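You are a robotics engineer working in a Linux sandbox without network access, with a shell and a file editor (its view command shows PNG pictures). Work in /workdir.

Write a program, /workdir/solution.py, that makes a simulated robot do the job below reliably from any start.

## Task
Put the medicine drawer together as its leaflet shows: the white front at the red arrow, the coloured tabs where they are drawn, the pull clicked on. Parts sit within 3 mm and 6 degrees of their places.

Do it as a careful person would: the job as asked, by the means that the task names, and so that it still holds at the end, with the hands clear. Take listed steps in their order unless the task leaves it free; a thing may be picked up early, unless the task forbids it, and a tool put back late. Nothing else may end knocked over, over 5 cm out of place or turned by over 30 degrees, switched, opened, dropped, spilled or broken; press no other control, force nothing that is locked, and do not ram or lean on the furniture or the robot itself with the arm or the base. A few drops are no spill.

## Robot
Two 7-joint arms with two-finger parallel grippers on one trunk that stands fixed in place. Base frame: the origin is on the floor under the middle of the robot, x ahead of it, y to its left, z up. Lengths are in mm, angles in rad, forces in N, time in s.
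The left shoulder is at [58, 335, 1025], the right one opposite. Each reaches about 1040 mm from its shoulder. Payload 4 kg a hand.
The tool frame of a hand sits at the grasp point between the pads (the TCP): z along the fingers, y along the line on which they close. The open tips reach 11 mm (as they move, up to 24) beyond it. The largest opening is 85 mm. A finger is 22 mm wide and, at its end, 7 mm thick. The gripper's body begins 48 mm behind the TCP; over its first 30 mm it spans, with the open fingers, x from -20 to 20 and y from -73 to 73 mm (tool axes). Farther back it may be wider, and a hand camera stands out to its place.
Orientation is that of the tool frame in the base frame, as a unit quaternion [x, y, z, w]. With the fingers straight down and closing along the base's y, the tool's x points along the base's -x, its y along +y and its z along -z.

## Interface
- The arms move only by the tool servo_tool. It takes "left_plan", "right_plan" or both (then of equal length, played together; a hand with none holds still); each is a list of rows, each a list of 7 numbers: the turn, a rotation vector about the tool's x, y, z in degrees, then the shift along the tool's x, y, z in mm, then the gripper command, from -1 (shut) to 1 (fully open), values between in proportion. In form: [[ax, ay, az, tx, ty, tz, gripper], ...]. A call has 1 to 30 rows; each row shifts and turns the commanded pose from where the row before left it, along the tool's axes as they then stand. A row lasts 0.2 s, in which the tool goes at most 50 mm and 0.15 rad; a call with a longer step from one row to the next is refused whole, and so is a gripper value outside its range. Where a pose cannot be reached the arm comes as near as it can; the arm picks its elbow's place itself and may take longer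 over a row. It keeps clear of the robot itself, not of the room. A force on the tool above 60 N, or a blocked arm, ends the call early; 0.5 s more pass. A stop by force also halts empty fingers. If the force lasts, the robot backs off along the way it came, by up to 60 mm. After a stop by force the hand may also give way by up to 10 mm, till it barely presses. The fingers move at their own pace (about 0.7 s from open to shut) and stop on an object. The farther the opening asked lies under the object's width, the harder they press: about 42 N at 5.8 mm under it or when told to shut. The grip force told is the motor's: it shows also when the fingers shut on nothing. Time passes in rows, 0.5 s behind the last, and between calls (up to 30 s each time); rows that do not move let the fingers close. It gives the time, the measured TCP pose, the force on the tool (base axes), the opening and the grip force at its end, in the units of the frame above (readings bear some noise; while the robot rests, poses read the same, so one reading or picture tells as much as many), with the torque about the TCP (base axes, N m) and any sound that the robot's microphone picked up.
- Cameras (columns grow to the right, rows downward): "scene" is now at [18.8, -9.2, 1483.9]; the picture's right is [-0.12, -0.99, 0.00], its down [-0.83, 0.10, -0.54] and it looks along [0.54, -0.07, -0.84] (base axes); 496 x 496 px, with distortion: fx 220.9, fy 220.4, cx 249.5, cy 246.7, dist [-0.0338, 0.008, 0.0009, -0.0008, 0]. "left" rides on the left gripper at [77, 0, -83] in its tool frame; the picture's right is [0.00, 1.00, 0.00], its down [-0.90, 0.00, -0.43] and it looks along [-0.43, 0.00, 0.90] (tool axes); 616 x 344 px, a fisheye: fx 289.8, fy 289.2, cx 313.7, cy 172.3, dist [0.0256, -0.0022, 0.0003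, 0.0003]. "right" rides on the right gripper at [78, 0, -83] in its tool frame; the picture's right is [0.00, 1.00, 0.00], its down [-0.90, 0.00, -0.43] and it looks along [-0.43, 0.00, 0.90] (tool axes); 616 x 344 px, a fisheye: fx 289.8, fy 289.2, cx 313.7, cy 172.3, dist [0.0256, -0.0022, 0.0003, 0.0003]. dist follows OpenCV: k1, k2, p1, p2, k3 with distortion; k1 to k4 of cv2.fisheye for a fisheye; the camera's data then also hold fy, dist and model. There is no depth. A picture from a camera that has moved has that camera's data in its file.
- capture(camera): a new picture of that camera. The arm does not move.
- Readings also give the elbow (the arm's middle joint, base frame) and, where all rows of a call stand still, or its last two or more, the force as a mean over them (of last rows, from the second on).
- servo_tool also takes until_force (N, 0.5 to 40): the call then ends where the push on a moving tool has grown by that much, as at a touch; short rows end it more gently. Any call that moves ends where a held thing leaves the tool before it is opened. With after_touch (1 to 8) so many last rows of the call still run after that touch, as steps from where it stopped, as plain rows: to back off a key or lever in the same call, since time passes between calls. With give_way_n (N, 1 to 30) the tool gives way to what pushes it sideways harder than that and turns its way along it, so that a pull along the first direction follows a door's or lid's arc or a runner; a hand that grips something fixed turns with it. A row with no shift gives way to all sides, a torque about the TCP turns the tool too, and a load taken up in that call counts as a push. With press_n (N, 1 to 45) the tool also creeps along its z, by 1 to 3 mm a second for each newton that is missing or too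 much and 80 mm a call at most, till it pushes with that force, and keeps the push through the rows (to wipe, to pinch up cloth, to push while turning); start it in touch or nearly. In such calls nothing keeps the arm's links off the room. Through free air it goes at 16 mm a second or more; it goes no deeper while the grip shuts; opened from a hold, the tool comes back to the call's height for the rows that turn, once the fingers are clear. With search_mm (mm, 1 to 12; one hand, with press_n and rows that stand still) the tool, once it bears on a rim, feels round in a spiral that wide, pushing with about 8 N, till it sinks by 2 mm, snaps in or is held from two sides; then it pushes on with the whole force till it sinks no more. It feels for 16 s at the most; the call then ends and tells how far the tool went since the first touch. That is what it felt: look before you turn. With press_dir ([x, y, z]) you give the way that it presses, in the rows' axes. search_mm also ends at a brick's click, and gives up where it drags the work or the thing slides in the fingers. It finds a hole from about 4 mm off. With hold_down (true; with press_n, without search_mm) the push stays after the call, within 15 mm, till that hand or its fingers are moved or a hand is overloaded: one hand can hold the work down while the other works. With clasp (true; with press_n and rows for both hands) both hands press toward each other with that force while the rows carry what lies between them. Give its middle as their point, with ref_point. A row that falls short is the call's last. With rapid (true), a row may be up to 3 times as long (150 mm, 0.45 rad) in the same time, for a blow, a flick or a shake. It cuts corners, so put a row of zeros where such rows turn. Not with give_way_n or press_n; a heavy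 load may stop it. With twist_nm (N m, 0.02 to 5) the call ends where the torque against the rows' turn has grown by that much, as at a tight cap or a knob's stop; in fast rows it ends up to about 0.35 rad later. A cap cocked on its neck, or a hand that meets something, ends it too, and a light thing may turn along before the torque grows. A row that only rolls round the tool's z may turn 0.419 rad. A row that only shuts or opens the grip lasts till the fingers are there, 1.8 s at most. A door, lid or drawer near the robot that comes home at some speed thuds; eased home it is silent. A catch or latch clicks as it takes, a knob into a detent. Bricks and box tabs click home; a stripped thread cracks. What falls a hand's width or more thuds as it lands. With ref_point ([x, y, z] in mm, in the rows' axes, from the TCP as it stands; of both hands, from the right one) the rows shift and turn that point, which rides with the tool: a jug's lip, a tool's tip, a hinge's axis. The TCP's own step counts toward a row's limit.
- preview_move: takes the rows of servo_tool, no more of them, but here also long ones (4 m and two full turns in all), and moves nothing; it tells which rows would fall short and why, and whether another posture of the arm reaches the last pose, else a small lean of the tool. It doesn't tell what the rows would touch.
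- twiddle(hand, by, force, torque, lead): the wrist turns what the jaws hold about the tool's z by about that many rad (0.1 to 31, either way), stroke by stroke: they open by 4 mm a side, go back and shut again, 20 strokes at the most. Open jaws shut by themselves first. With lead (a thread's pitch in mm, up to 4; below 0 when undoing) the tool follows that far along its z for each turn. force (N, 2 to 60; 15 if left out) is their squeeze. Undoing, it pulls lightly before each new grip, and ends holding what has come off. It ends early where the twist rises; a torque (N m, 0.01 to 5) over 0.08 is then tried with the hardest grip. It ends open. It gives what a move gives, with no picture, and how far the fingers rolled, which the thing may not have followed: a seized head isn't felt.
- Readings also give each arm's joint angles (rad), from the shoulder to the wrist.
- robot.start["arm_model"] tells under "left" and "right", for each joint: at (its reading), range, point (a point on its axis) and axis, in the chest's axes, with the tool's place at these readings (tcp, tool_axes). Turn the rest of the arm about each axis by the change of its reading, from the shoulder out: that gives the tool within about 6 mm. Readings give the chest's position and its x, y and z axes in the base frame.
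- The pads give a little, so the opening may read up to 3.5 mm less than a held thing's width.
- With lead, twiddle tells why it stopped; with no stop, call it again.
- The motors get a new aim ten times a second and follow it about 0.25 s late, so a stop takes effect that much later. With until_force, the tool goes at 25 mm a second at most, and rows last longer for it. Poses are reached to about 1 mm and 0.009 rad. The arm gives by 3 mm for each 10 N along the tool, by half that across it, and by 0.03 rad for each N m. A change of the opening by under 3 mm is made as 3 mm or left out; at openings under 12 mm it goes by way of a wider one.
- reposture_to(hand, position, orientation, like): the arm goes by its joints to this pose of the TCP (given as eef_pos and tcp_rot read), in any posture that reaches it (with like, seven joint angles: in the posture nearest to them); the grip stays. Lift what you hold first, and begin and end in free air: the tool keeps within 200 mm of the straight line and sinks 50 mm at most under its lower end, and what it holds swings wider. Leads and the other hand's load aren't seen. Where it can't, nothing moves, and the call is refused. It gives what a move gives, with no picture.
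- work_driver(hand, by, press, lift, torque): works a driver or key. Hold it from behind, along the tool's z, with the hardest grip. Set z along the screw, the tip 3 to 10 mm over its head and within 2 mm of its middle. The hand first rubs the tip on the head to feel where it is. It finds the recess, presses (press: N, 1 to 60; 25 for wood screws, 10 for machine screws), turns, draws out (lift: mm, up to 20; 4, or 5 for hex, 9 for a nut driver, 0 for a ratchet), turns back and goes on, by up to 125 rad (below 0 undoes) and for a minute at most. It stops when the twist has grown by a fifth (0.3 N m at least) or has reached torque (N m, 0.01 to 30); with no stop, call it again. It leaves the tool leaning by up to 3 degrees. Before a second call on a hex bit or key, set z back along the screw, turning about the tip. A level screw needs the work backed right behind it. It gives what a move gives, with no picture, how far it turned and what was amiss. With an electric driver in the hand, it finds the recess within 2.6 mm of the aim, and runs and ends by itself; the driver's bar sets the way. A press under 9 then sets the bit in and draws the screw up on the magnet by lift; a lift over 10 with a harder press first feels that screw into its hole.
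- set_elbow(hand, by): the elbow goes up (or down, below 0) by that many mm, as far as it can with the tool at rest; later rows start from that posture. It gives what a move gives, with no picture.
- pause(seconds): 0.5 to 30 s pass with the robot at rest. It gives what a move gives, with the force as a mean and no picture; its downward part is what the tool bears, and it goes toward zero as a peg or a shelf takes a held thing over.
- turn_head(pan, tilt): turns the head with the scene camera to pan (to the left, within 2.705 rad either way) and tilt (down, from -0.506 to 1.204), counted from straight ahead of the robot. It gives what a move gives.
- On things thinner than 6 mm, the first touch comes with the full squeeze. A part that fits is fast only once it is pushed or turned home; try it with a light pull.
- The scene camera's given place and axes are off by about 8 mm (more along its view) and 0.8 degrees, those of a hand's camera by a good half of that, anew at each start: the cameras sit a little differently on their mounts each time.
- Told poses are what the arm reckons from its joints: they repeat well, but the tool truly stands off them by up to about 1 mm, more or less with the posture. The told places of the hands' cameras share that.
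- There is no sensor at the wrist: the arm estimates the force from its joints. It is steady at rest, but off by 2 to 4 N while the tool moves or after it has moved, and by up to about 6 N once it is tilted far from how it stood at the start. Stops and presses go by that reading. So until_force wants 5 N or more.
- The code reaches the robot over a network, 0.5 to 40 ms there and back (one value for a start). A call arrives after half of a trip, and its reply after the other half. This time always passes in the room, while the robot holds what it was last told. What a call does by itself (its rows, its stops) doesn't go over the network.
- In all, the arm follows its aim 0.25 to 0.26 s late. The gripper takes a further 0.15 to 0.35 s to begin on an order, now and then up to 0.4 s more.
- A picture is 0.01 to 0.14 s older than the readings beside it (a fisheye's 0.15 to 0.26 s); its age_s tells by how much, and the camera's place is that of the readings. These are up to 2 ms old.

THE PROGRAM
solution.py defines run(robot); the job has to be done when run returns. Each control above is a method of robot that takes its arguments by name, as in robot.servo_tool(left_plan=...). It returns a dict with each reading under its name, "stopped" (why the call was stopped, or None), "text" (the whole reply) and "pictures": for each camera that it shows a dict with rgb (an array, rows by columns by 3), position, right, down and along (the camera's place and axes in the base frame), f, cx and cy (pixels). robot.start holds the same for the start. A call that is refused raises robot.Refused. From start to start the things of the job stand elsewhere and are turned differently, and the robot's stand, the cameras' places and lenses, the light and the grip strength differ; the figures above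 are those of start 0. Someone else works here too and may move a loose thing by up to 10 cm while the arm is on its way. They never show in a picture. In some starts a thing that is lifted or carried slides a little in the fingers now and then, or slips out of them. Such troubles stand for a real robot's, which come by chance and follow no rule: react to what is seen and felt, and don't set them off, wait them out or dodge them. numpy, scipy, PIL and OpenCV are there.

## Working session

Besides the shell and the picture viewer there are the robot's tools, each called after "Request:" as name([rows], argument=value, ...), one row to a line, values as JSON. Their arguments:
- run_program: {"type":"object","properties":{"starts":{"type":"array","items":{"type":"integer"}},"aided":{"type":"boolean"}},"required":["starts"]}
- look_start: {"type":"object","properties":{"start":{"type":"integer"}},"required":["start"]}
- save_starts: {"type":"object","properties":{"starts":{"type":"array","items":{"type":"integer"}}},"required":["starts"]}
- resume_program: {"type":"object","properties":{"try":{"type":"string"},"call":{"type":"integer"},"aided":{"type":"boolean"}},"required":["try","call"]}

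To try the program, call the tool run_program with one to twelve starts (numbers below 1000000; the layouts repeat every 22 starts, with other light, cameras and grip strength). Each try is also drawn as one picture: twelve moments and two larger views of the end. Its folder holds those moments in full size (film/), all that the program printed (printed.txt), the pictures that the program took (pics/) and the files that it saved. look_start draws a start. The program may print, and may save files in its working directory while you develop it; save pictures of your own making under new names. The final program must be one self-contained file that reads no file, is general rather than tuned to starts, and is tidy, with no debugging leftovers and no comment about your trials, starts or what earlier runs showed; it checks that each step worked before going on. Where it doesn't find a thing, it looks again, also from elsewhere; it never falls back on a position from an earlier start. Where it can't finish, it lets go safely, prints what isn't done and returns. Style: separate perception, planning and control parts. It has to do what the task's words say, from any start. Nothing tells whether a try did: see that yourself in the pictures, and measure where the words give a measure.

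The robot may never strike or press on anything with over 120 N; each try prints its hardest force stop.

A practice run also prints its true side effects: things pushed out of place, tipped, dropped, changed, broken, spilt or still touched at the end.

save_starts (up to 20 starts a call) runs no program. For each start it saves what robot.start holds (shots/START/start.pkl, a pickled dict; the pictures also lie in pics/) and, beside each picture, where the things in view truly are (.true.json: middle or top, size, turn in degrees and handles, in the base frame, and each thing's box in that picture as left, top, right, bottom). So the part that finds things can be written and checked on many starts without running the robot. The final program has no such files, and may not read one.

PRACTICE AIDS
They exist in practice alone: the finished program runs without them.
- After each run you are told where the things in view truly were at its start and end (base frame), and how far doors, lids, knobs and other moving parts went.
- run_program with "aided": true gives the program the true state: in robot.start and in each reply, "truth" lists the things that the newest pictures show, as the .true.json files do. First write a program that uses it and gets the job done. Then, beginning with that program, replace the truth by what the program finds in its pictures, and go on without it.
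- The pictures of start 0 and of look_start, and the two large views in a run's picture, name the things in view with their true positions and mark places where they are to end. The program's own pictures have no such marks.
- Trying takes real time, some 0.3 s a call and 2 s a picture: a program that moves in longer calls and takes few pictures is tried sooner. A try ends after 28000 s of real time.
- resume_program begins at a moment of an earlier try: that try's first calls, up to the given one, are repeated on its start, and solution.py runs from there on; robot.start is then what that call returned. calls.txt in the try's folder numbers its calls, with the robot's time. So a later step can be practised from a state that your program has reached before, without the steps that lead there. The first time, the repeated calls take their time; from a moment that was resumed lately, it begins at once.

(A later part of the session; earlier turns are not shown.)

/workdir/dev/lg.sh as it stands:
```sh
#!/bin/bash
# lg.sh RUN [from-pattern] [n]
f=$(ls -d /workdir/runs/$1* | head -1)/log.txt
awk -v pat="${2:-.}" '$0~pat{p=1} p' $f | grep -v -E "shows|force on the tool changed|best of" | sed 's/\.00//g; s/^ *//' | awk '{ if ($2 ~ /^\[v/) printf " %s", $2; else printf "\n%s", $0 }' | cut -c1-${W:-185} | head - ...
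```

```bash
cd /workdir && dev/lg.sh 022
```

```text
 [v001_search]
432.2 FIND name plate 648 0.99 0.95 -0.01 [2.01 -204 1.38 105.59 -34.02 106.20] [v002_close]
449.5 FIND name plate 409 1 0.97 0.45 [1.93 -204.12 2.99 106.04 -34.50 106.13]
449.5 rest 0.58 [-2.30]
449.5 plans [inf inf 16.21]
449.5 PICK name plate r w50.0 tip[-1 0 2] z[-1 0 0] x[0 0 1] 7 [v003_pick]
467.6 gripped None 50 50 [0.60 -1.60 4.20] [0.35 -1.03 -1.79 0.04 0.11 -0.08]
469.0 plans [inf 10.64]
469.0 HANDOVER r w50.0 tip[0 -1 2] z[-1 -0 0] x[0 -0 1] l w2.0 tip[0 0 30] z[0 -0 -1] x[0 1 -0] [600.14 -12.65 927.35]
475.2     > servo_tool stopped in row 24 (right hand): the held thing left the tool; the commanded pose is now the measured one
475.2 DROP at [[606.10 -40 937.50] [599.60 75.30 1015.30]]
475.2 TROUBLE the part slipped out of the fingers
475.2 checkpoint at call 312 [v004_search]
483.9 FIND name plate 306 0.84 0.94 0.18 [-185.35 1.01 1.37 121.55 -7.67 123.62] [v005_close]
502.2 FIND name plate 381 0.89 0.97 0.98 [-185.51 2.16 2.07 6.68 88.75 -7.92]
502.2 rest 1.30 [-1.70]
502.2 plans [inf inf 12.70 12.67]
502.2 PICK name plate r w50.0 tip[1 0 18] z[1 0 0] x[0 0 1] 22 [v006_pick]
518.8 gripped None 50 50 [-0.40 -0.30 3.60] [0.17 -0.97 -1.74 -0.10 0.24 -0.16]
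520.2 plans [inf 10.49]
520.2 HANDOVER r w50.0 tip[-0 1 18] z[1 -0 0] x[-0 0 1] l w2.0 tip[0 0 30] z[0 -0 -1] x[0 -1 0] [598.89 -12.66 927.36]
529.1 in fingers [0.64]
529.1 measure [0.62 0.75] [-0.29 1.10 -0.92 -0.34 -0.97 -0.17] base [0.88 0.83] [v007_held]
535.6 gripped None 2.40 2 [0.60 -1.10 1.30] [0.79 -0.01 -0.32 0.36 0.37 -0.22]
538.3 plans [4.30]
547.3 in fingers [0.89]
547.3 measure [0.84 0.93] [0.37 1.09 0.70 0.42 0.35 -0.02] base [0.78 0.78] [v008_held]
550.1 in fingers [0.87]
550.1 measure [0.83 0.97] [-0.25 0.24 0.17 0.01 0.02 0.05] base [0.79 0.78] [v009_held]
550.1 miss [-0.24 0.01 -0.23 -0.02 0.28 -0.12]
556.6 lowered [-0.05 -0.14 7.77 -0.10 0.20 -0.12] [1.60 -0.20 2.30]
559.0 in place [0.82 0.88 0.81]
559.0 SEATED name plate 0.88 [-0.24 -0.44 4.20 0.12 -0.31 -0.23] [v010_done]
567.3 in place [0.68 0.72]
567.3 SEATED name plate 0.72 [-0.21 -0.42 3.12 0.22 -0.45 -0.12] [v011_done]
574.6 in place [1 0.96]
574.6 SEATED name plate 1 [0.04 -0.25 -0.82 0.12 0.10 -0.06] [v012_done]
574.6 checkpoint at call 370
```

```bash
cd /workdir && ls && wc -l src/* && cat dev/build.sh && cat dev/resume.sh && cat dev/lg.sh && cat dev/ed.py && ls dev
```

```text
__pycache__
dev
old
pics
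runs
shots
solution.py
src
start0
  269 src/10_geometry.py
  127 src/20_kit.py
  273 src/30_perception.py
  121 src/32_search.py
  190 src/35_scene.py
  232 src/40_control.py
  410 src/50_plan.py
  346 src/60_task.py
 1968 total
#!/bin/bash
cd /workdir; cat src/*.py dev/hooks.py "$@" > solution.py; python3 -m py_compile solution.py
#!/bin/bash
# resume.sh RUN CALL [extra files]
cd /workdir; f=$(ls runs/$1*/state_$2.pkl | head -1)
python3 -c "
import pickle,numpy as np
np.set_printoptions(legacy='1.25',precision=10)
print('from numpy import array\n_STATE =',pickle.load(open('$f','rb')));print('_st[\"calls\"] = $2')" > /tmp/state.py
shift; shift; dev/build.sh /tmp/state.py "$@"
#!/bin/bash
# lg.sh RUN [from-pattern] [n]
f=$(ls -d /workdir/runs/$1* | head -1)/log.txt
awk -v pat="${2:-.}" '$0~pat{p=1} p' $f | grep -v -E "shows|force on the tool changed|best of" | sed 's/\.00//g; s/^ *//' | awk '{ if ($2 ~ /^\[v/) printf " %s", $2; else printf "\n%s", $0 }' | cut -c1-${W:-185} | head -n ${3:-60}
def sub(f,a,b):
    f='/workdir/src/'+{'G':'10_geometry','K':'20_kit','V':'30_perception','F':'32_search','S':'35_scene','C':'40_control','P':'50_plan','T':'60_task'}[f]+'.py'
    s=open(f).read(); assert s.count(a)==1,(f,a,s.count(a)); open(f,'w').write(s.replace(a,b))
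def between(f,a,b,new):
    f='/workdir/src/'+{'G':'10_geometry','K':'20_kit','V':'30_perception','F':'32_search','S':'35_scene','C':'40_control','P':'50_plan','T':'60_task'}[f]+'.py'
    s=open(f).read(); assert s.count(a)==1,(f,a,s.count(a)); i=s.index(a); j=s.index(b,i+1) if b else len(s); open(f,'w').write(s[:i]+new+s[j:])
base.py
build.sh
cal0.pkl
cal0.py
dims.py
dims2.py
dims3.py
ed.py
edge.py
ex.py
explore1.py
explore2.py
explore3.py
explore4.py
explore5.py
explore6.py
explore7.py
hooks.py
kin.py
kit0.py
lg.sh
lib.py
mont.py
o7.pkl
rect.py
resume.sh
show.py
sim.py
t1.py
t10.py
t2.py
t3.py
t4.py
t5.py
t6.py
t7.py
t8.py
t9.py
test_board.py
v.py
x1.py
```

```bash
cd /workdir && cat src/10_geometry.py src/20_kit.py
```

```text
"""Puts the medicine drawer together in the order of its leaflet.

One hand holds a part over its place while both hand cameras measure how it
stands to its grooves; then it is lowered by feel, let go and looked at again.
A part that has left its stand or the fingers is searched for, taken as it lies
and, where that grasp won't do, handed to the other hand.
Lengths are in mm, angles in degrees, poses are 4 x 4 matrices in the base frame.
"""
import copy
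import functools
import itertools
from dataclasses import dataclass

import cv2
import numpy as np
from scipy.spatial import cKDTree
from scipy.spatial.transform import Rotation


class Trouble(Exception):
    """A step did not work."""


# ----------------------------------------------------------------------------
# Geometry; most of it also takes arrays of poses
# ----------------------------------------------------------------------------
X, Y, Z = np.eye(3)
inverse = np.linalg.inv


def length(v):
    return np.linalg.norm(v, axis=-1)


def unit(v):
    return v / (length(v)[..., None] + 1e-12)


def dot(a, b):
    return (a * b).sum(-1)


def angle_between(a, b):
    return np.degrees(np.arctan2(length(np.cross(a, b)), dot(a, b)))


def turn(vector):
    """Rotation matrix of a rotation vector."""
    return Rotation.from_rotvec(np.radians(vector)).as_matrix()


def pose(position=(0, 0, 0), R=np.eye(3)):
    position = np.asarray(position, float)
    T = np.zeros(np.broadcast_shapes(position.shape[:-1], R.shape[:-2]) + (4, 4))
    T[..., :3, :3], T[..., :3, 3], T[..., 3, 3] = R, position, 1
    return T


def carry(T, points):
    points = np.asarray(points, float)
    shift = T[..., None, :3, 3] if T.ndim > 2 and points.ndim > 1 else T[..., :3, 3]
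    return points @ np.swapaxes(T[..., :3, :3], -1, -2) + shift


def motion(step):
    """Pose of a step: a shift (its first three numbers) and a turn."""
    return pose(step[..., :3], turn(step[..., 3:]))


def difference(A, B):
    """The step, in the axes of A, that takes pose A to pose B."""
    D = inverse(A) @ B
    angles = np.degrees(Rotation.from_matrix(D[..., :3, :3]).as_rotvec())
    return np.concatenate([D[..., :3, 3], angles], axis=-1)


def near(A, B, distance, angle):
    step = difference(A, B)
    return (length(step[..., :3]) < distance) & (length(step[..., 3:]) < angle)


def shifted(T, shift):
    return pose(shift) @ T


def backed(T, distance):
    """A hand's pose drawn back along its fingers."""
    return T @ pose(-distance * Z)


def turned_about(T, point, vector):
    return pose(point, turn(vector)) @ pose(-point) @ T


def grid(ranges):
    """All steps with the given (reach, spacing) on some of the six axes."""
    axes = [np.arange(-r[0], r[0] + 1e-6, r[1]) if r else [0.0] for r in map(ranges.get, range(6))]
    return np.stack(np.meshgrid(*axes), axis=-1).reshape(-1, 6)


def box(x0, x1, y0, y1, z0, z1):
    return np.sort([[x0, y0, z0], [x1, y1, z1]], axis=0).astype(float)


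def both_sides(x0, x1, y0, y1, z0, z1):
    return [box(x0, x1, y0, y1, z0, z1), box(x0, x1, -y0, -y1, z0, z1)]


def box_corners(boxes):
    return boxes[:, np.array(list(np.ndindex(2, 2, 2))), np.arange(3)]


def cast(boxes, eye, rays):
    """How far each ray goes from the eye till it enters one of the boxes."""
    enter, leave = 0.0, np.inf
    rays = np.where(np.abs(rays) < 1e-9, 1e-9, rays)
    for axis in range(3):
        a = (boxes[:, 0, axis] - eye[axis]) / rays[:, axis, None]
        b = (boxes[:, 1, axis] - eye[axis]) / rays[:, axis, None]
        enter = np.maximum(enter, np.minimum(a, b))
        leave = np.minimum(leave, np.maximum(a, b))
    return np.where(enter < leave - 1e-3, enter, np.inf).min(axis=1)


def in_sight(eye, points, things):
    """Which points are not hidden from the eye by one of the things (boxes, pose)."""
    rays, distance = unit(points - eye), length(points - eye)
    seen = np.ones(len(points), bool)
    for boxes, T in things:
        seen[seen] = cast(boxes, carry(inverse(T), eye), rays[seen] @ T[:3, :3]) > distance[seen] - 0.3
    return seen


def gaps(boxes, poses, others, T):
    """How far boxes at each of some poses stay from other boxes at T; below 0 they overlap."""
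    relative = (inverse(T) @ poses).reshape(-1, 4, 4).astype(np.float32)
    middles, other_middles = (b.mean(1).T.astype(np.float32) for b in (boxes, others))
    halves, other_halves = ((b[:, 1] - b[:, 0]).T.astype(np.float32) / 2 for b in (boxes, others))
    found = [np.zeros(0)]
    for first in range(0, len(relative), 200):
        R, shift = relative[first:first + 200, :3, :3], relative[first:first + 200, :3, 3:]
        own = np.swapaxes(R, 1, 2)
        fixed = np.broadcast_to(np.eye(3, dtype=np.float32), own.shape)
        crossed = np.cross(own[:, :, None], fixed[:, None]).reshape(-1, 9, 3)
        axes = unit(np.concatenate([own, fixed, crossed + 1e-5], axis=1))      # that may part two boxes
        apart = np.abs((axes @ R @ middles + axes @ shift)[..., None] - (axes @ other_middles)[:, :, None])
        apart -= (np.abs(axes @ R) @ halves)[..., None]
        apart -= (np.abs(axes) @ other_halves)[:, :, None]
        found.append(apart.max(1).min((1, 2)))
    return np.concatenate(found)


def directions(count):
    """Directions spread evenly over the sphere."""
    z, angle = 1 - (2 * np.arange(count) + 1) / count, np.arange(count) * np.pi * (3 - np.sqrt(5))
    return np.c_[np.sqrt(1 - z * z)[:, None] * np.c_[np.cos(angle), np.sin(angle)], z]


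SIGHTS = directions(1500)


class Shape:
    """A union of boxes, with points sampled along its edges."""

    def __init__(self, boxes, pitch=2.5, flips=()):
        self.boxes = np.array(boxes)
        self.low, self.high = self.boxes[:, 0].min(0), self.boxes[:, 1].max(0)
        self.middle, self.size = (self.low + self.high) / 2, self.high - self.low
        self.outline = np.array([[self.low, self.high]])
        self.symmetries = [self.flip(180 * axis) for axis in (np.zeros(3), *flips)]
        edges = np.vstack([self._edge(corners, axis, sides, pitch) for corners in self.boxes
                           for axis in range(3) for sides in np.ndindex(2, 2)])
        self.points, self.directions = edges[:, :3], edges[:, 3:]

    def flip(self, vector):
        """A turn of the shape about its middle."""
        return turned_about(np.eye(4), self.middle, vector)

    def lookalikes(self):
        """The turns that leave the shape's outline much as it is, but not the shape."""
        turns = [self.flip(v) for v in np.degrees(Rotation.create_group("O").as_rotvec())]
        kept = []
        for T in sorted(turns, key=lambda T: -np.trace(T)):
            same = any(near(K @ S, T, 1, 1) for K in kept for S in self.symmetries)
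            if not same and np.abs(np.abs(T[:3, :3]) @ self.size - self.size).max() < 5:
                kept.append(T)
        return kept

    def contains(self, points):
        points = points[:, None]
        return ((points > self.boxes[:, 0]) & (points < self.boxes[:, 1])).all(2).any(1)

    def _edge(self, corners, axis, sides, pitch):
        """Samples on one edge of a box, leaving out where it is only a seam."""
        a, b = (axis + 1) % 3, (axis + 2) % 3
        span = corners[1, axis] - corners[0, axis]
        count = int(np.clip(round(span / pitch), 1, 70))
        points = np.zeros((count, 3))
        points[:, axis] = corners[0, axis] + (np.arange(count) + 0.5) * span / count
        points[:, a], points[:, b] = corners[sides[0], a], corners[sides[1], b]
        aside = 0.05 * np.eye(3)
        filled = sum(self.contains(points + i * aside[a] + j * aside[b]).astype(int)
                     for i in (-1, 1) for j in (-1, 1))
        points = points[filled % 2 == 1]
        return np.c_[points, np.tile(np.eye(3)[axis], (len(points), 1))]

    def skin(self):
        """Patches of the surface: their middles, and their areas as seen from each of the SIGHTS."""
        patches, pitch = [], np.sqrt(np.sort(self.size)[1:].prod() / 50)
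        for (low, high), axis, side in itertools.product(self.boxes, range(3), (0, 1)):
            counts = np.where(np.arange(3) == axis, 1, np.ceil((high - low) / pitch)).astype(int)
            cell = (high - low) / counts
            for index in np.ndindex(*counts):
                point, normal = low + (np.array(index) + 0.5) * cell, np.eye(3)[axis] * (2 * side - 1)
                point += normal * (cell[axis] / 2 + 0.01)
                if not self.contains(point[None])[0]:
                    area = np.maximum(SIGHTS @ normal, 0) * cell.prod() / cell[axis]
                    patches.append((point, area * np.isinf(cast(self.boxes, point, SIGHTS))))
        points, areas = map(np.array, zip(*patches))
        return points, areas.T


class Body:
    """A shape and where it is believed to be; it moves along with its base."""

    def __init__(self, name, shape, local, base=None, colour=None):
        self.name, self.shape, self.colour = name, shape, colour
        self.put(local, base)

    def put(self, local, base=None):
        self.local, self.base = local.copy(), base

    def put_at(self, T, base):
        self.put(inverse(base.T) @ T, base)

    @property
    def T(self):
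        return self.base.T @ self.local if self.base else self.local

    @property
    def chain(self):
        """The body itself and all that it rests on."""
        return [self] + (self.base.chain if self.base else [])

    @property
    def thing(self):
        return self.shape.boxes, self.T

    @property
    def middle(self):
        return carry(self.T, self.shape.middle)

    @property
    def corners(self):
        return carry(self.T, box_corners(self.shape.boxes).reshape(-1, 3))


def clearance(boxes, poses, bodies, far=25.0):
    """How far boxes at each of some poses stay from the bodies, up to far."""
    poses = np.reshape(poses, (-1, 4, 4))
    least = np.full(len(poses), far)
    for body in bodies:
        close = np.flatnonzero(least > 0)
        close = close[gaps(boxes, poses[close], body.shape.outline, body.T) < least[close]]
        least[close] = np.minimum(least[close], gaps(boxes, poses[close], body.shape.boxes, body.T))
    return least


# ----------------------------------------------------------------------------
# The kit: shapes of its pieces and what the leaflet shows
# ----------------------------------------------------------------------------
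# The kit's frame lies on the board under the carcass's middle, x toward the
# drawer's back. A part's frame lies in the middle of its lower edge, x along
# its thickness, y along its length, z up.
FLOOR, RIM = 5.0, 55.0
PLAY = 0.4
GROOVES = ((-100, 4), (-50, 2), (0, 2), (50, 2), (100, 4))     # place, half thickness


def spans(start, end, gaps):
    """What is left of a stretch when grooves (place, half thickness) are cut from it."""
    cuts = [c + s * (half + PLAY) for c, half in gaps for s in (-1, 1)]
    return np.reshape([start, *cuts, end], (-1, 2))


def carcass_boxes():
    boxes = [box(-112, 112, -79, 79, 0, FLOOR)]
    for s in (-1, 1):
        boxes.append(box(-112, 112, s * 74, s * 79, FLOOR, RIM))
        boxes += [box(a, b, s * 70, s * 74, FLOOR, RIM) for a, b in spans(-112, 112, GROOVES)]
    return boxes


def wall_boxes(inward, height):
    """The front or back, with the groove on its inner face."""
    return ([box(-4 * inward, inward, -73.6, 73.6, 0, height)]
            + both_sides(inward, 4 * inward, 2.4, 73.6, 0, height))


def rails(x, y, half_thickness, half_length):
    inner = half_thickness + 0.5
    return [box(x + s * inner, x + s * (inner + 7), y - half_length, y + half_length, 0, 11)
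            for s in (-1, 1)]


def stand_boxes():
    """The stands on the board, in which the parts wait."""
    boxes = [box(-103.8, -96.2, -257, -193, 0, 30)]
    for x, half in ((-130, 4), (-70, 4), (-10, 2), (50, 2), (110, 2)):
        boxes += rails(x, 205, half, 55)
    boxes += [box(-80, 60, -135 + s * 2.5, -135 + s * 9.5, 0, 11) for s in (-1, 1)]
    boxes += [box(x - 1.8, x + 1.8, -217, -183, 0, 22) for x in (-10, 50, 110)]
    return boxes + rails(-20, -268, 1, 20)


CARCASS = Shape(carcass_boxes())
BOARD = Shape([box(-170, 150, -310, 310, -11, 0)], pitch=4)
STANDS = Shape(stand_boxes(), pitch=4)
BACK = Shape(wall_boxes(-1, 50), flips=[X])
FRONT = Shape(wall_boxes(1, 52) + both_sides(-4, 4, 25, 73.6, 52, 70))
SHORT = Shape([box(-2, 2, -73.6, 73.6, 23, 46)] + both_sides(-2, 2, 2.4, 73.6, 0, 23), flips=[Z])
LONG = Shape([box(-2, 2, -98.6, 98.6, 0, 23)]
             + [box(-2, 2, a, b, 23, 46) for a, b in spans(-98.6, 98.6, GROOVES[1:4])], flips=[Z])
TAB = Shape([box(-5.4, 5.4, -15, 15, 14, 32), box(-5.4, -2.4, -15, 15, 0, 14),
             box(2.4, 5.4, -15, 15, 0, 14)], pitch=1.5, flips=[Z])
PULL = Shape([box(-7.3, -4.4, -31, 31, 0, 38.5), box(4.4, 7.3, -31, 31, 21.5, 38.5),
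              box(-4.4, 4.4, -24.6, 24.6, 21.5, 38.5), box(-27.4, -7.3, -31, 31, 0, 4.2),
              box(-13.3, -10.2, -21.5, 21.5, 4.2, 8.2)]
             + both_sides(-10.2, -7.3, 25.6, 31, 4.2, 25)
             + both_sides(-13.3, -10.2, 21.5, 31, 4.2, 25), pitch=1.5)
PLATE = Shape([box(-1, 1, -25, 25, 0, 36)], pitch=1.5, flips=[Z])

TABLE = Shape([box(-400, 600, -900, 900, -60, -11)])
APRONS = [Shape([box(-195, 150 + far, -310 - wide, 310 + wide, -60, -11)]) for far, wide in ((25, 35), (110, 170))]
# Room that is left to other things on the table: low ones beside the board, tall ones behind it.
BESIDE = Shape([box(-200, 200, 350, 900, -11, 20), box(-200, 200, -900, -340, -11, 40),
                box(175, 600, -900, 900, -11, 90), box(195, 600, -900, 900, -11, 280)])

LENGTHWISE = turn(90 * Z)
PARTS = {                                                       # shape, colour, pose in its stand
    "back": (BACK, "wood", pose((-70, 205, 0))),
    "front": (FRONT, "white", pose((-130, 205, 0))),
    "long divider": (LONG, "grey", pose((-10, -135, 0), LENGTHWISE)),
    "first short divider": (SHORT, "grey", pose((-10, 205, 0))),
    "second short divider": (SHORT, "grey", pose((50, 205, 0))),
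    "third short divider": (SHORT, "grey", pose((110, 205, 0))),
    "red tab": (TAB, "red", pose((-10, -200, 8))),
    "yellow tab": (TAB, "yellow", pose((50, -200, 8))),
    "blue tab": (TAB, "blue", pose((110, -200, 8))),
    "pull": (PULL, "teal", pose((-100, -225, 9))),
    "name plate": (PLATE, "cream", pose((-20, -268, 0))),
}


def kit_shape():
    """Board, carcass and the parts that stand fast in their stands, as one shape."""
    boxes = [*BOARD.boxes, *STANDS.boxes, *CARCASS.boxes]
    for shape, _, home in PARTS.values():
        if shape is not PULL:
            boxes += list(np.sort(carry(home, shape.boxes), axis=1))
    return Shape(boxes, pitch=5)


@dataclass
class Place:
    """Where a part is to end, and how it gets there from above."""
    base: Body
    local: np.ndarray
    depth: float                # from the mouth of its grooves down to its seat
    aside: float = 0.0          # how far along its x it has to come down to the mouth
    clicks: bool = False

    def at(self, height=0.0, aside=0.0):
        return self.base.T @ self.local @ pose((aside, 0, height))


def leaflet(carcass, parts):
    """The leaflet's steps in their order, each as {part: place}."""
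    back, front, long, first, second, third, red, yellow, blue, pull, plate = parts.values()

    def groove(x, R=np.eye(3)):
        return Place(carcass, pose((x, 0, FLOOR), R), RIM - FLOOR)

    def astride(divider, y):
        return Place(divider, pose((0, y, 32)), 14)

    return [{back: groove(100)},
            {front: groove(-100)},
            {long: groove(0, LENGTHWISE)},
            {first: groove(50), second: groove(0), third: groove(-50)},
            {red: astride(third, 36), yellow: astride(second, -36), blue: astride(first, 36)},
            {pull: Place(front, pose((0, 0, 30.6)), 18, clicks=True)},
            {plate: Place(pull, pose((-8.75, 0, 4.2)), 21, aside=-4)}]
```

```bash
cd /workdir && cat src/60_task.py
```

```text
# ----------------------------------------------------------------------------
# The job
# ----------------------------------------------------------------------------
# From where the hands' cameras overlook the board: x, y toward the hand's own side, height, heading, lean.
STATIONS = ((-70, 160, 340, 0, 0), (-50, 300, 270, -90, 32))
WIDER_STATIONS = ((-60, 330, 380, 0, 0), (30, 230, 340, -45, 10))
CLEAR = 88.0                    # over the board, fingers are clear of the drawer
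ENTRY = 2.0                     # over the mouth of the grooves, a part is lined up
TRIES = 5


def miss(part, place):
    """How far a part is from its place: (mm, degrees)."""
    step = difference(place.at() @ pose(part.shape.middle), part.T @ pose(part.shape.middle))
    return length(step[:3]), length(step[3:])


class Job:
    """Puts the drawer together, step by step."""

    def __init__(self, robot):
        self.rig = Rig(robot)
        self.holds = {}
        self.scene = self.grasps = self.motion = None

    def set_up(self, T):
        self.scene = Scene(T)
        self.grasps = GraspPlanner(self.scene, self.rig.arms)
        self.motion = MotionPlanner(self.scene, self.holds)

    # -- moving and looking

    def go(self, arm, target, *other_targets):
        """Takes a hand to a pose, and the other to the first of its poses to which there is a way."""
        for other_target in other_targets or [parked(arm.other)]:
            paths = self.motion.together(arm, target, other_target)
            if paths:
                return self.rig.travel(paths, rest=2)
        raise Trouble(f"there is no free way for the {arm.name} hand")

    def rise(self, arm):
        """Draws a hand straight up till it is clear of the drawer."""
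        arm.move(self.motion.raised(arm, arm.T, CLEAR), step=20, rest=2)

    def park(self):
        self.go(self.rig.left, parked(self.rig.left))

    def look(self, *arms):
        for hold in self.holds.values():
            hold.part.put(hold.arm.T @ inverse(hold.grasp))
        return [self.rig.look(arm) for arm in arms]

    def overlook(self, station):
        """Views of the board's halves from both hands."""
        x, y, height, heading, lean = station
        for arm in self.rig.arms:
            arm.opening = OPEN
        self.go(self.rig.left, *(
            arm.leaned(overhead(carry(self.scene.board.T, (x, arm.side * y, height)), arm.side * heading, lean))
            for arm in self.rig.arms))
        return self.look(*self.rig.arms)

    # -- finding things

    def sight_board(self):
        """The kit as one body, roughly placed by the head's camera."""
        for arm in self.rig.arms:
            arm.reposture(parked(arm))
        for pan, tilt in ((0.0, 0.85), (0.5, 0.85), (-0.5, 0.85), (0.0, 0.5)):
            self.rig.call("turn_head", pan=pan, tilt=tilt)
            view = self.rig.look()
            score, T = find_board(view)
            note("board", score, T[:3, 3])
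            if score > 0.35:
                kit = Body("kit", kit_shape(), T)
                fit([view], [kit], {kit: ON_TABLE}, (5, 4, 3, 2), (3, 3, 3, 0.3, 0.3, 0.3))
                return kit
        raise Trouble("the kit's board is not to be seen")

    def survey(self):
        """Finds the board and the parts on it, and how the cameras sit on the hands."""
        kit, views = self.sight_board(), []
        self.set_up(kit.T)
        for station, reach in zip(STATIONS, (36, 14)):
            for view in self.overlook(station):
                nudge(view, [view], [kit], [kit], grid({0: (reach, 2), 1: (reach, 2), 2: (reach / 2, reach / 4), 5: (1.5, 1.5)}))
                fit([view], [kit], {}, (5, 4, 3, 2), (30, 30, 30, 2, 2, 2))
                views.append(view)
            fit(views, [kit], {kit: ON_TABLE}, (2, 2), mounts=True)
            self.set_up(kit.T)
        note("kit", difference(np.eye(4), kit.T), [difference(np.eye(4), a.mount) for a in self.rig.arms])
        if support(views, [kit], [kit]) < 0.45:
            raise Trouble("the kit does not look as expected")
        self.scene.lock_on_all(views)
        self.scene.missing.update([part for part in self.scene.parts.values() if not self.scene.shows(views, part)])
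        for part in list(self.scene.missing):
            self.scene.find(views, part)
        show("survey", views, self.scene.bodies())

    def search(self, part):
        """Looks for a part on the board, then also round it."""
        views = []
        for apron, stations in enumerate((STATIONS, WIDER_STATIONS)):
            views += [view for station in stations for view in self.overlook(station)]
            self.scene.lock_on_all(views)
            show("search", views, self.scene.bodies())
            if self.scene.find(views, part, apron):
                return
        raise Trouble(f"the {part.name} is not to be found")

    def inspect(self, part):
        """Looks closely from several sides how a loose part lies."""
        views = []
        for arm, T in self.motion.close_ups(self.rig.arms, part):
            arm.opening = OPEN
            if self.motion.together(arm, T, parked(arm.other)):
                self.go(arm, T)
                views += self.look(arm)
        self.scene.missing.add(part)
        self.scene.lock_on_all(views)
        show("close", views, self.scene.bodies() + [part])
        if len(views) < 2 or not self.scene.find(views, part, 1, about=part.middle):
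            raise Trouble(f"the {part.name} is not where it seemed to be")
        self.scene.rest(views, part)

    def measure(self, hold, base):
        """Measures with both cameras how a held part stands to a base, and corrects the hold by that."""
        arm, part = hold.arm, hold.part
        views = self.look(arm, arm.other)
        edges = self.scene.in_fingers(views, part, backed(arm.T, -tip_reach(hold.width)), base)
        note("measure", [support([v], self.scene.bodies(), [part]) for v in views], difference(arm.T @ inverse(hold.grasp), part.T), "base", [support([v], self.scene.bodies(), self.scene.on(base)) for v in views])
        show("held", views, self.scene.bodies())
        if edges < 0.35:
            raise Trouble(f"the {part.name} is not to be seen in the fingers")
        hold.grasp = inverse(part.T) @ arm.T
        return views

    # -- taking and passing on

    def pinch(self, hold, T):
        """Takes an open hand along its fingers to T and shuts it on the part."""
        arm, start, opening = hold.arm, hold.arm.T, hold.arm.opening
        arm.move(arm.leaned(backed(T, 28), limit=REACH), step=25)
        stopped = arm.move(T, until_force=10)
        if near(arm.T, T, 3, 2):
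            arm.settle(T, 0.5, 1)
            arm.grip(0)
            note("gripped", stopped, arm.width, hold.width, arm.read("ft_force"), difference(T, arm.T))
            if arm.holds(hold.width):
                self.holds[arm] = hold
                return
            arm.grip(opening)
        arm.move(start, step=20)
        raise Trouble(f"the fingers did not get hold of the {hold.part.name}")

    def pick(self, part, place):
        """Takes a part from where it stands or lies."""
        hold, spare = self.grasps.take(part, place)
        arm = hold.arm
        note("PICK", part.name, describe(hold), spare)
        arm.opening = min(hold.width + spare, OPEN)
        self.go(arm, arm.leaned(backed(self.grasps.hand_at(arm, part, hold.grasps)[0], STANDOFF)))
        view, = self.look(arm)
        there = self.scene.confirm(view, part)
        show("pick", [view], self.scene.bodies())
        if not there:
            raise Trouble(f"the {part.name} is no longer where it was")
        T = view.reached(self.grasps.hand_at(arm, part, hold.grasps)[0])
        T = backed(T, -0.7 if hold.depth < 4.5 else 0.0)
        self.pinch(hold, T)
        hold.grasp = inverse(view.reached(part.T)) @ arm.T
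        if arm.move(arm.leaned(shifted(arm.T, 22 * Z), limit=REACH), until_force=20):
            raise Trouble(f"the {part.name} is caught on something")
        return hold

    def hand_over(self, hold, taken, meeting):
        """Passes a part to the other hand; returns the hold in which it is then."""
        giver, taker, part = hold.arm, taken.arm, hold.part
        note("HANDOVER", describe(hold), describe(taken), meeting[:3, 3])
        taker.opening = min(taken.width + 14, OPEN)
        self.go(giver, meeting @ hold.grasp, backed(meeting @ taken.grasp, STANDOFF))
        views = self.measure(hold, self.scene.board)
        if not near(part.T, meeting, 12, 8) or between_hands(hold.grasps, taken.grasps)[0, 0] < 1.5:
            return hold
        self.pinch(taken, views[1].reached(part.T @ taken.grasp))
        giver.grip(hold.width + 11)
        del self.holds[giver]
        giver.move(backed(giver.T, STANDOFF), step=20)
        return taken

    def let_go(self, hold):
        hold.arm.grip(hold.width + 11)
        del self.holds[hold.arm]
        self.rise(hold.arm)

    def lay_down(self, hold):
        """Lays a held part on a free spot of the board."""
        T = self.motion.free_spot(hold)
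        self.go(hold.arm, shifted(T, 20 * Z))
        hold.arm.move(shifted(T, -10 * Z), until_force=6)
        self.let_go(hold)

    # -- putting in

    def line_up(self, hold, place):
        """Brings a held part over the mouth of its grooves, measuring till it is nearly there."""
        for _ in range(3):
            hold.arm.settle(holding(hold.arm, place.at(place.depth + ENTRY, place.aside), hold.grasp), rest=2)
            self.measure(hold, self.scene.carcass)
            note("miss", difference(place.at(place.depth + ENTRY, place.aside), hold.part.T))
            if near(place.at(place.depth + ENTRY, place.aside), hold.part.T, 2.0, 1.5):
                break

    def lower(self, hold, place, offset, short):
        """Lowers a lined up part by feel; returns how high over its seat it got."""
        arm = hold.arm
        entry, inside, seat = (holding(arm, place.at(height) @ pose(offset), hold.grasp)
                               for height in (place.depth + ENTRY, place.depth - 5, short or -3))
        arm.settle(entry)
        if not arm.move(inside, step=1.0, until_force=6):
            arm.move(seat, until_force=10)
            if place.clicks:
                self.click(arm)
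        note("lowered", difference(place.at(), arm.T @ inverse(hold.grasp)), arm.read("ft_force"))
        return difference(place.at(), arm.T @ inverse(hold.grasp))[2]

    def click(self, arm):
        """Presses down, harder and harder, till something snaps in."""
        self.rig.heard = ""
        for force in (15, 25, 35, 45):
            arm.press_down(force)
            note("press", force, arm.read("ft_force"), arm.T[:3, 3])
            if "snap" in self.rig.heard:
                self.clicked = True
                return

    def insert(self, hold, place):
        """Puts a held part in and lets go; returns False if it turns out to be held unfit for that."""
        arm, part = hold.arm, hold.part
        _, symmetry, _ = self.grasps.puts(arm, part, place, hold.grasps)
        hold.grasp = part.shape.symmetries[symmetry[0]] @ hold.grasp
        hover = holding(arm, place.at(place.depth + HOVER, place.aside), hold.grasp)
        self.go(arm, hover, *self.motion.watches(hold, place))
        self.measure(hold, self.scene.carcass)
        for offset in ((0, 0, 0), (0, 0, 0), (0.6, 0, 0), (-0.6, 0, 0), (0, 0.6, 0), (0, -0.6, 0)):
            cost, symmetry, short = (v[0] for v in self.grasps.puts(arm, part, place, hold.grasps))
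            if np.isinf(cost) or symmetry:
                return False
            self.line_up(hold, place)
            height = self.lower(hold, place, offset, short)
            if height < short + 3:
                self.let_go(hold)
                self.see_home(arm, part, place, height)
                return True
            arm.move(holding(arm, place.at(place.depth + ENTRY + 2) @ pose(offset), hold.grasp), step=15)
        raise Trouble(f"the {part.name} does not go in")

    def see_home(self, arm, part, place, height):
        """Checks a part that was let go at a height over its seat, and pushes it down if it stands high."""
        for _ in range(3):
            part.put(place.local, place.base)
            views = self.look(arm, arm.other)
            self.scene.lock(views, self.scene.carcass, part)
            edges = self.scene.in_place(views, part, place, np.arange(0, max(height, 0) + 2.5, 4))
            height = difference(place.at(), part.T)[2]
            note("SEATED", part.name, edges, difference(place.at(), part.T))
            show("done", views, self.scene.bodies())
            if edges < 0.35:
                break
            if height < 1.3:
                return
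            self.push_down(arm, part, place)
        raise Trouble(f"the {part.name} does not sit in its place")

    def push_down(self, arm, part, place):
        """Pushes a part that stands high down with the shut fingers."""
        above = arm.T
        arm.grip(0)
        top = part.T[:3, 3] + (part.shape.high[2] - cast(part.shape.boxes, part.shape.high[2] * Z + (0, 3, 1), -Z[None])[0] + 1) * Z
        T = arm.leaned(pose(top + tip_reach(0) * Z, hand_axes(heading_and_swing(above[:3, :3])[0])), top)
        arm.move(shifted(T, (above - T)[2, 3] * Z), shifted(T, 6 * Z))
        arm.move(shifted(T, -(difference(place.at(), part.T)[2] + 2) * Z), step=2, until_force=12)
        if place.clicks:
            self.click(arm)
        self.rise(arm)
        arm.move(above, rest=2)

    # -- the whole

    def fit_in(self, part, place):
        """Finds a part, takes it and puts it in."""
        if part in self.scene.missing:
            self.search(part)
        if part in self.scene.strayed:
            self.inspect(part)
        hold = self.pick(part, place)
        for _ in range(6):
            _, _, taken, meeting = self.grasps.choose(part, place, {hold.arm: hold.grasps})
            if taken:
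                hold = self.hand_over(hold, taken, meeting)
            elif self.insert(hold, place):
                return
        raise Trouble(f"the {part.name} could not be brought into a good hold")

    def free_hands(self, part):
        """After a mishap: lays down what is still held and counts the part as missing."""
        for arm, hold in list(self.holds.items()):
            if not arm.holds(hold.width):
                del self.holds[arm]
        self.scene.missing.add(part)
        for hold in list(self.holds.values()):
            self.lay_down(hold)

    def do_step(self, step):
        """Puts in the parts {part: place} of one step; one that gives trouble is tried again after the others."""
        waiting = [(part, 1) for part in step]
        while waiting:
            part, count = waiting.pop(0)
            if part.base is step[part].base:
                continue
            try:
                self.fit_in(part, step[part])
            except Trouble as trouble:
                print(f"Try {count} for the {part.name}: {trouble}.")
                note("TROUBLE", trouble)
                self.free_hands(part)
                part.put_at(part.T, self.scene.board)
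                if count == TRIES:
                    raise
                waiting.insert(len(waiting) if isinstance(trouble, NoGrasp) else 0, (part, count + 1))
            checkpoint(self)

    def assemble(self):
        for step in leaflet(self.scene.carcass, self.scene.parts):
            self.do_step(step)


def run(robot):
    job = Job(robot)
    try:
        if not restore(job): job.survey()
        job.assemble()
        job.park()
        print("The drawer is put together.")
    except Trouble as trouble:
        print(f"Not finished: {trouble}.")
```

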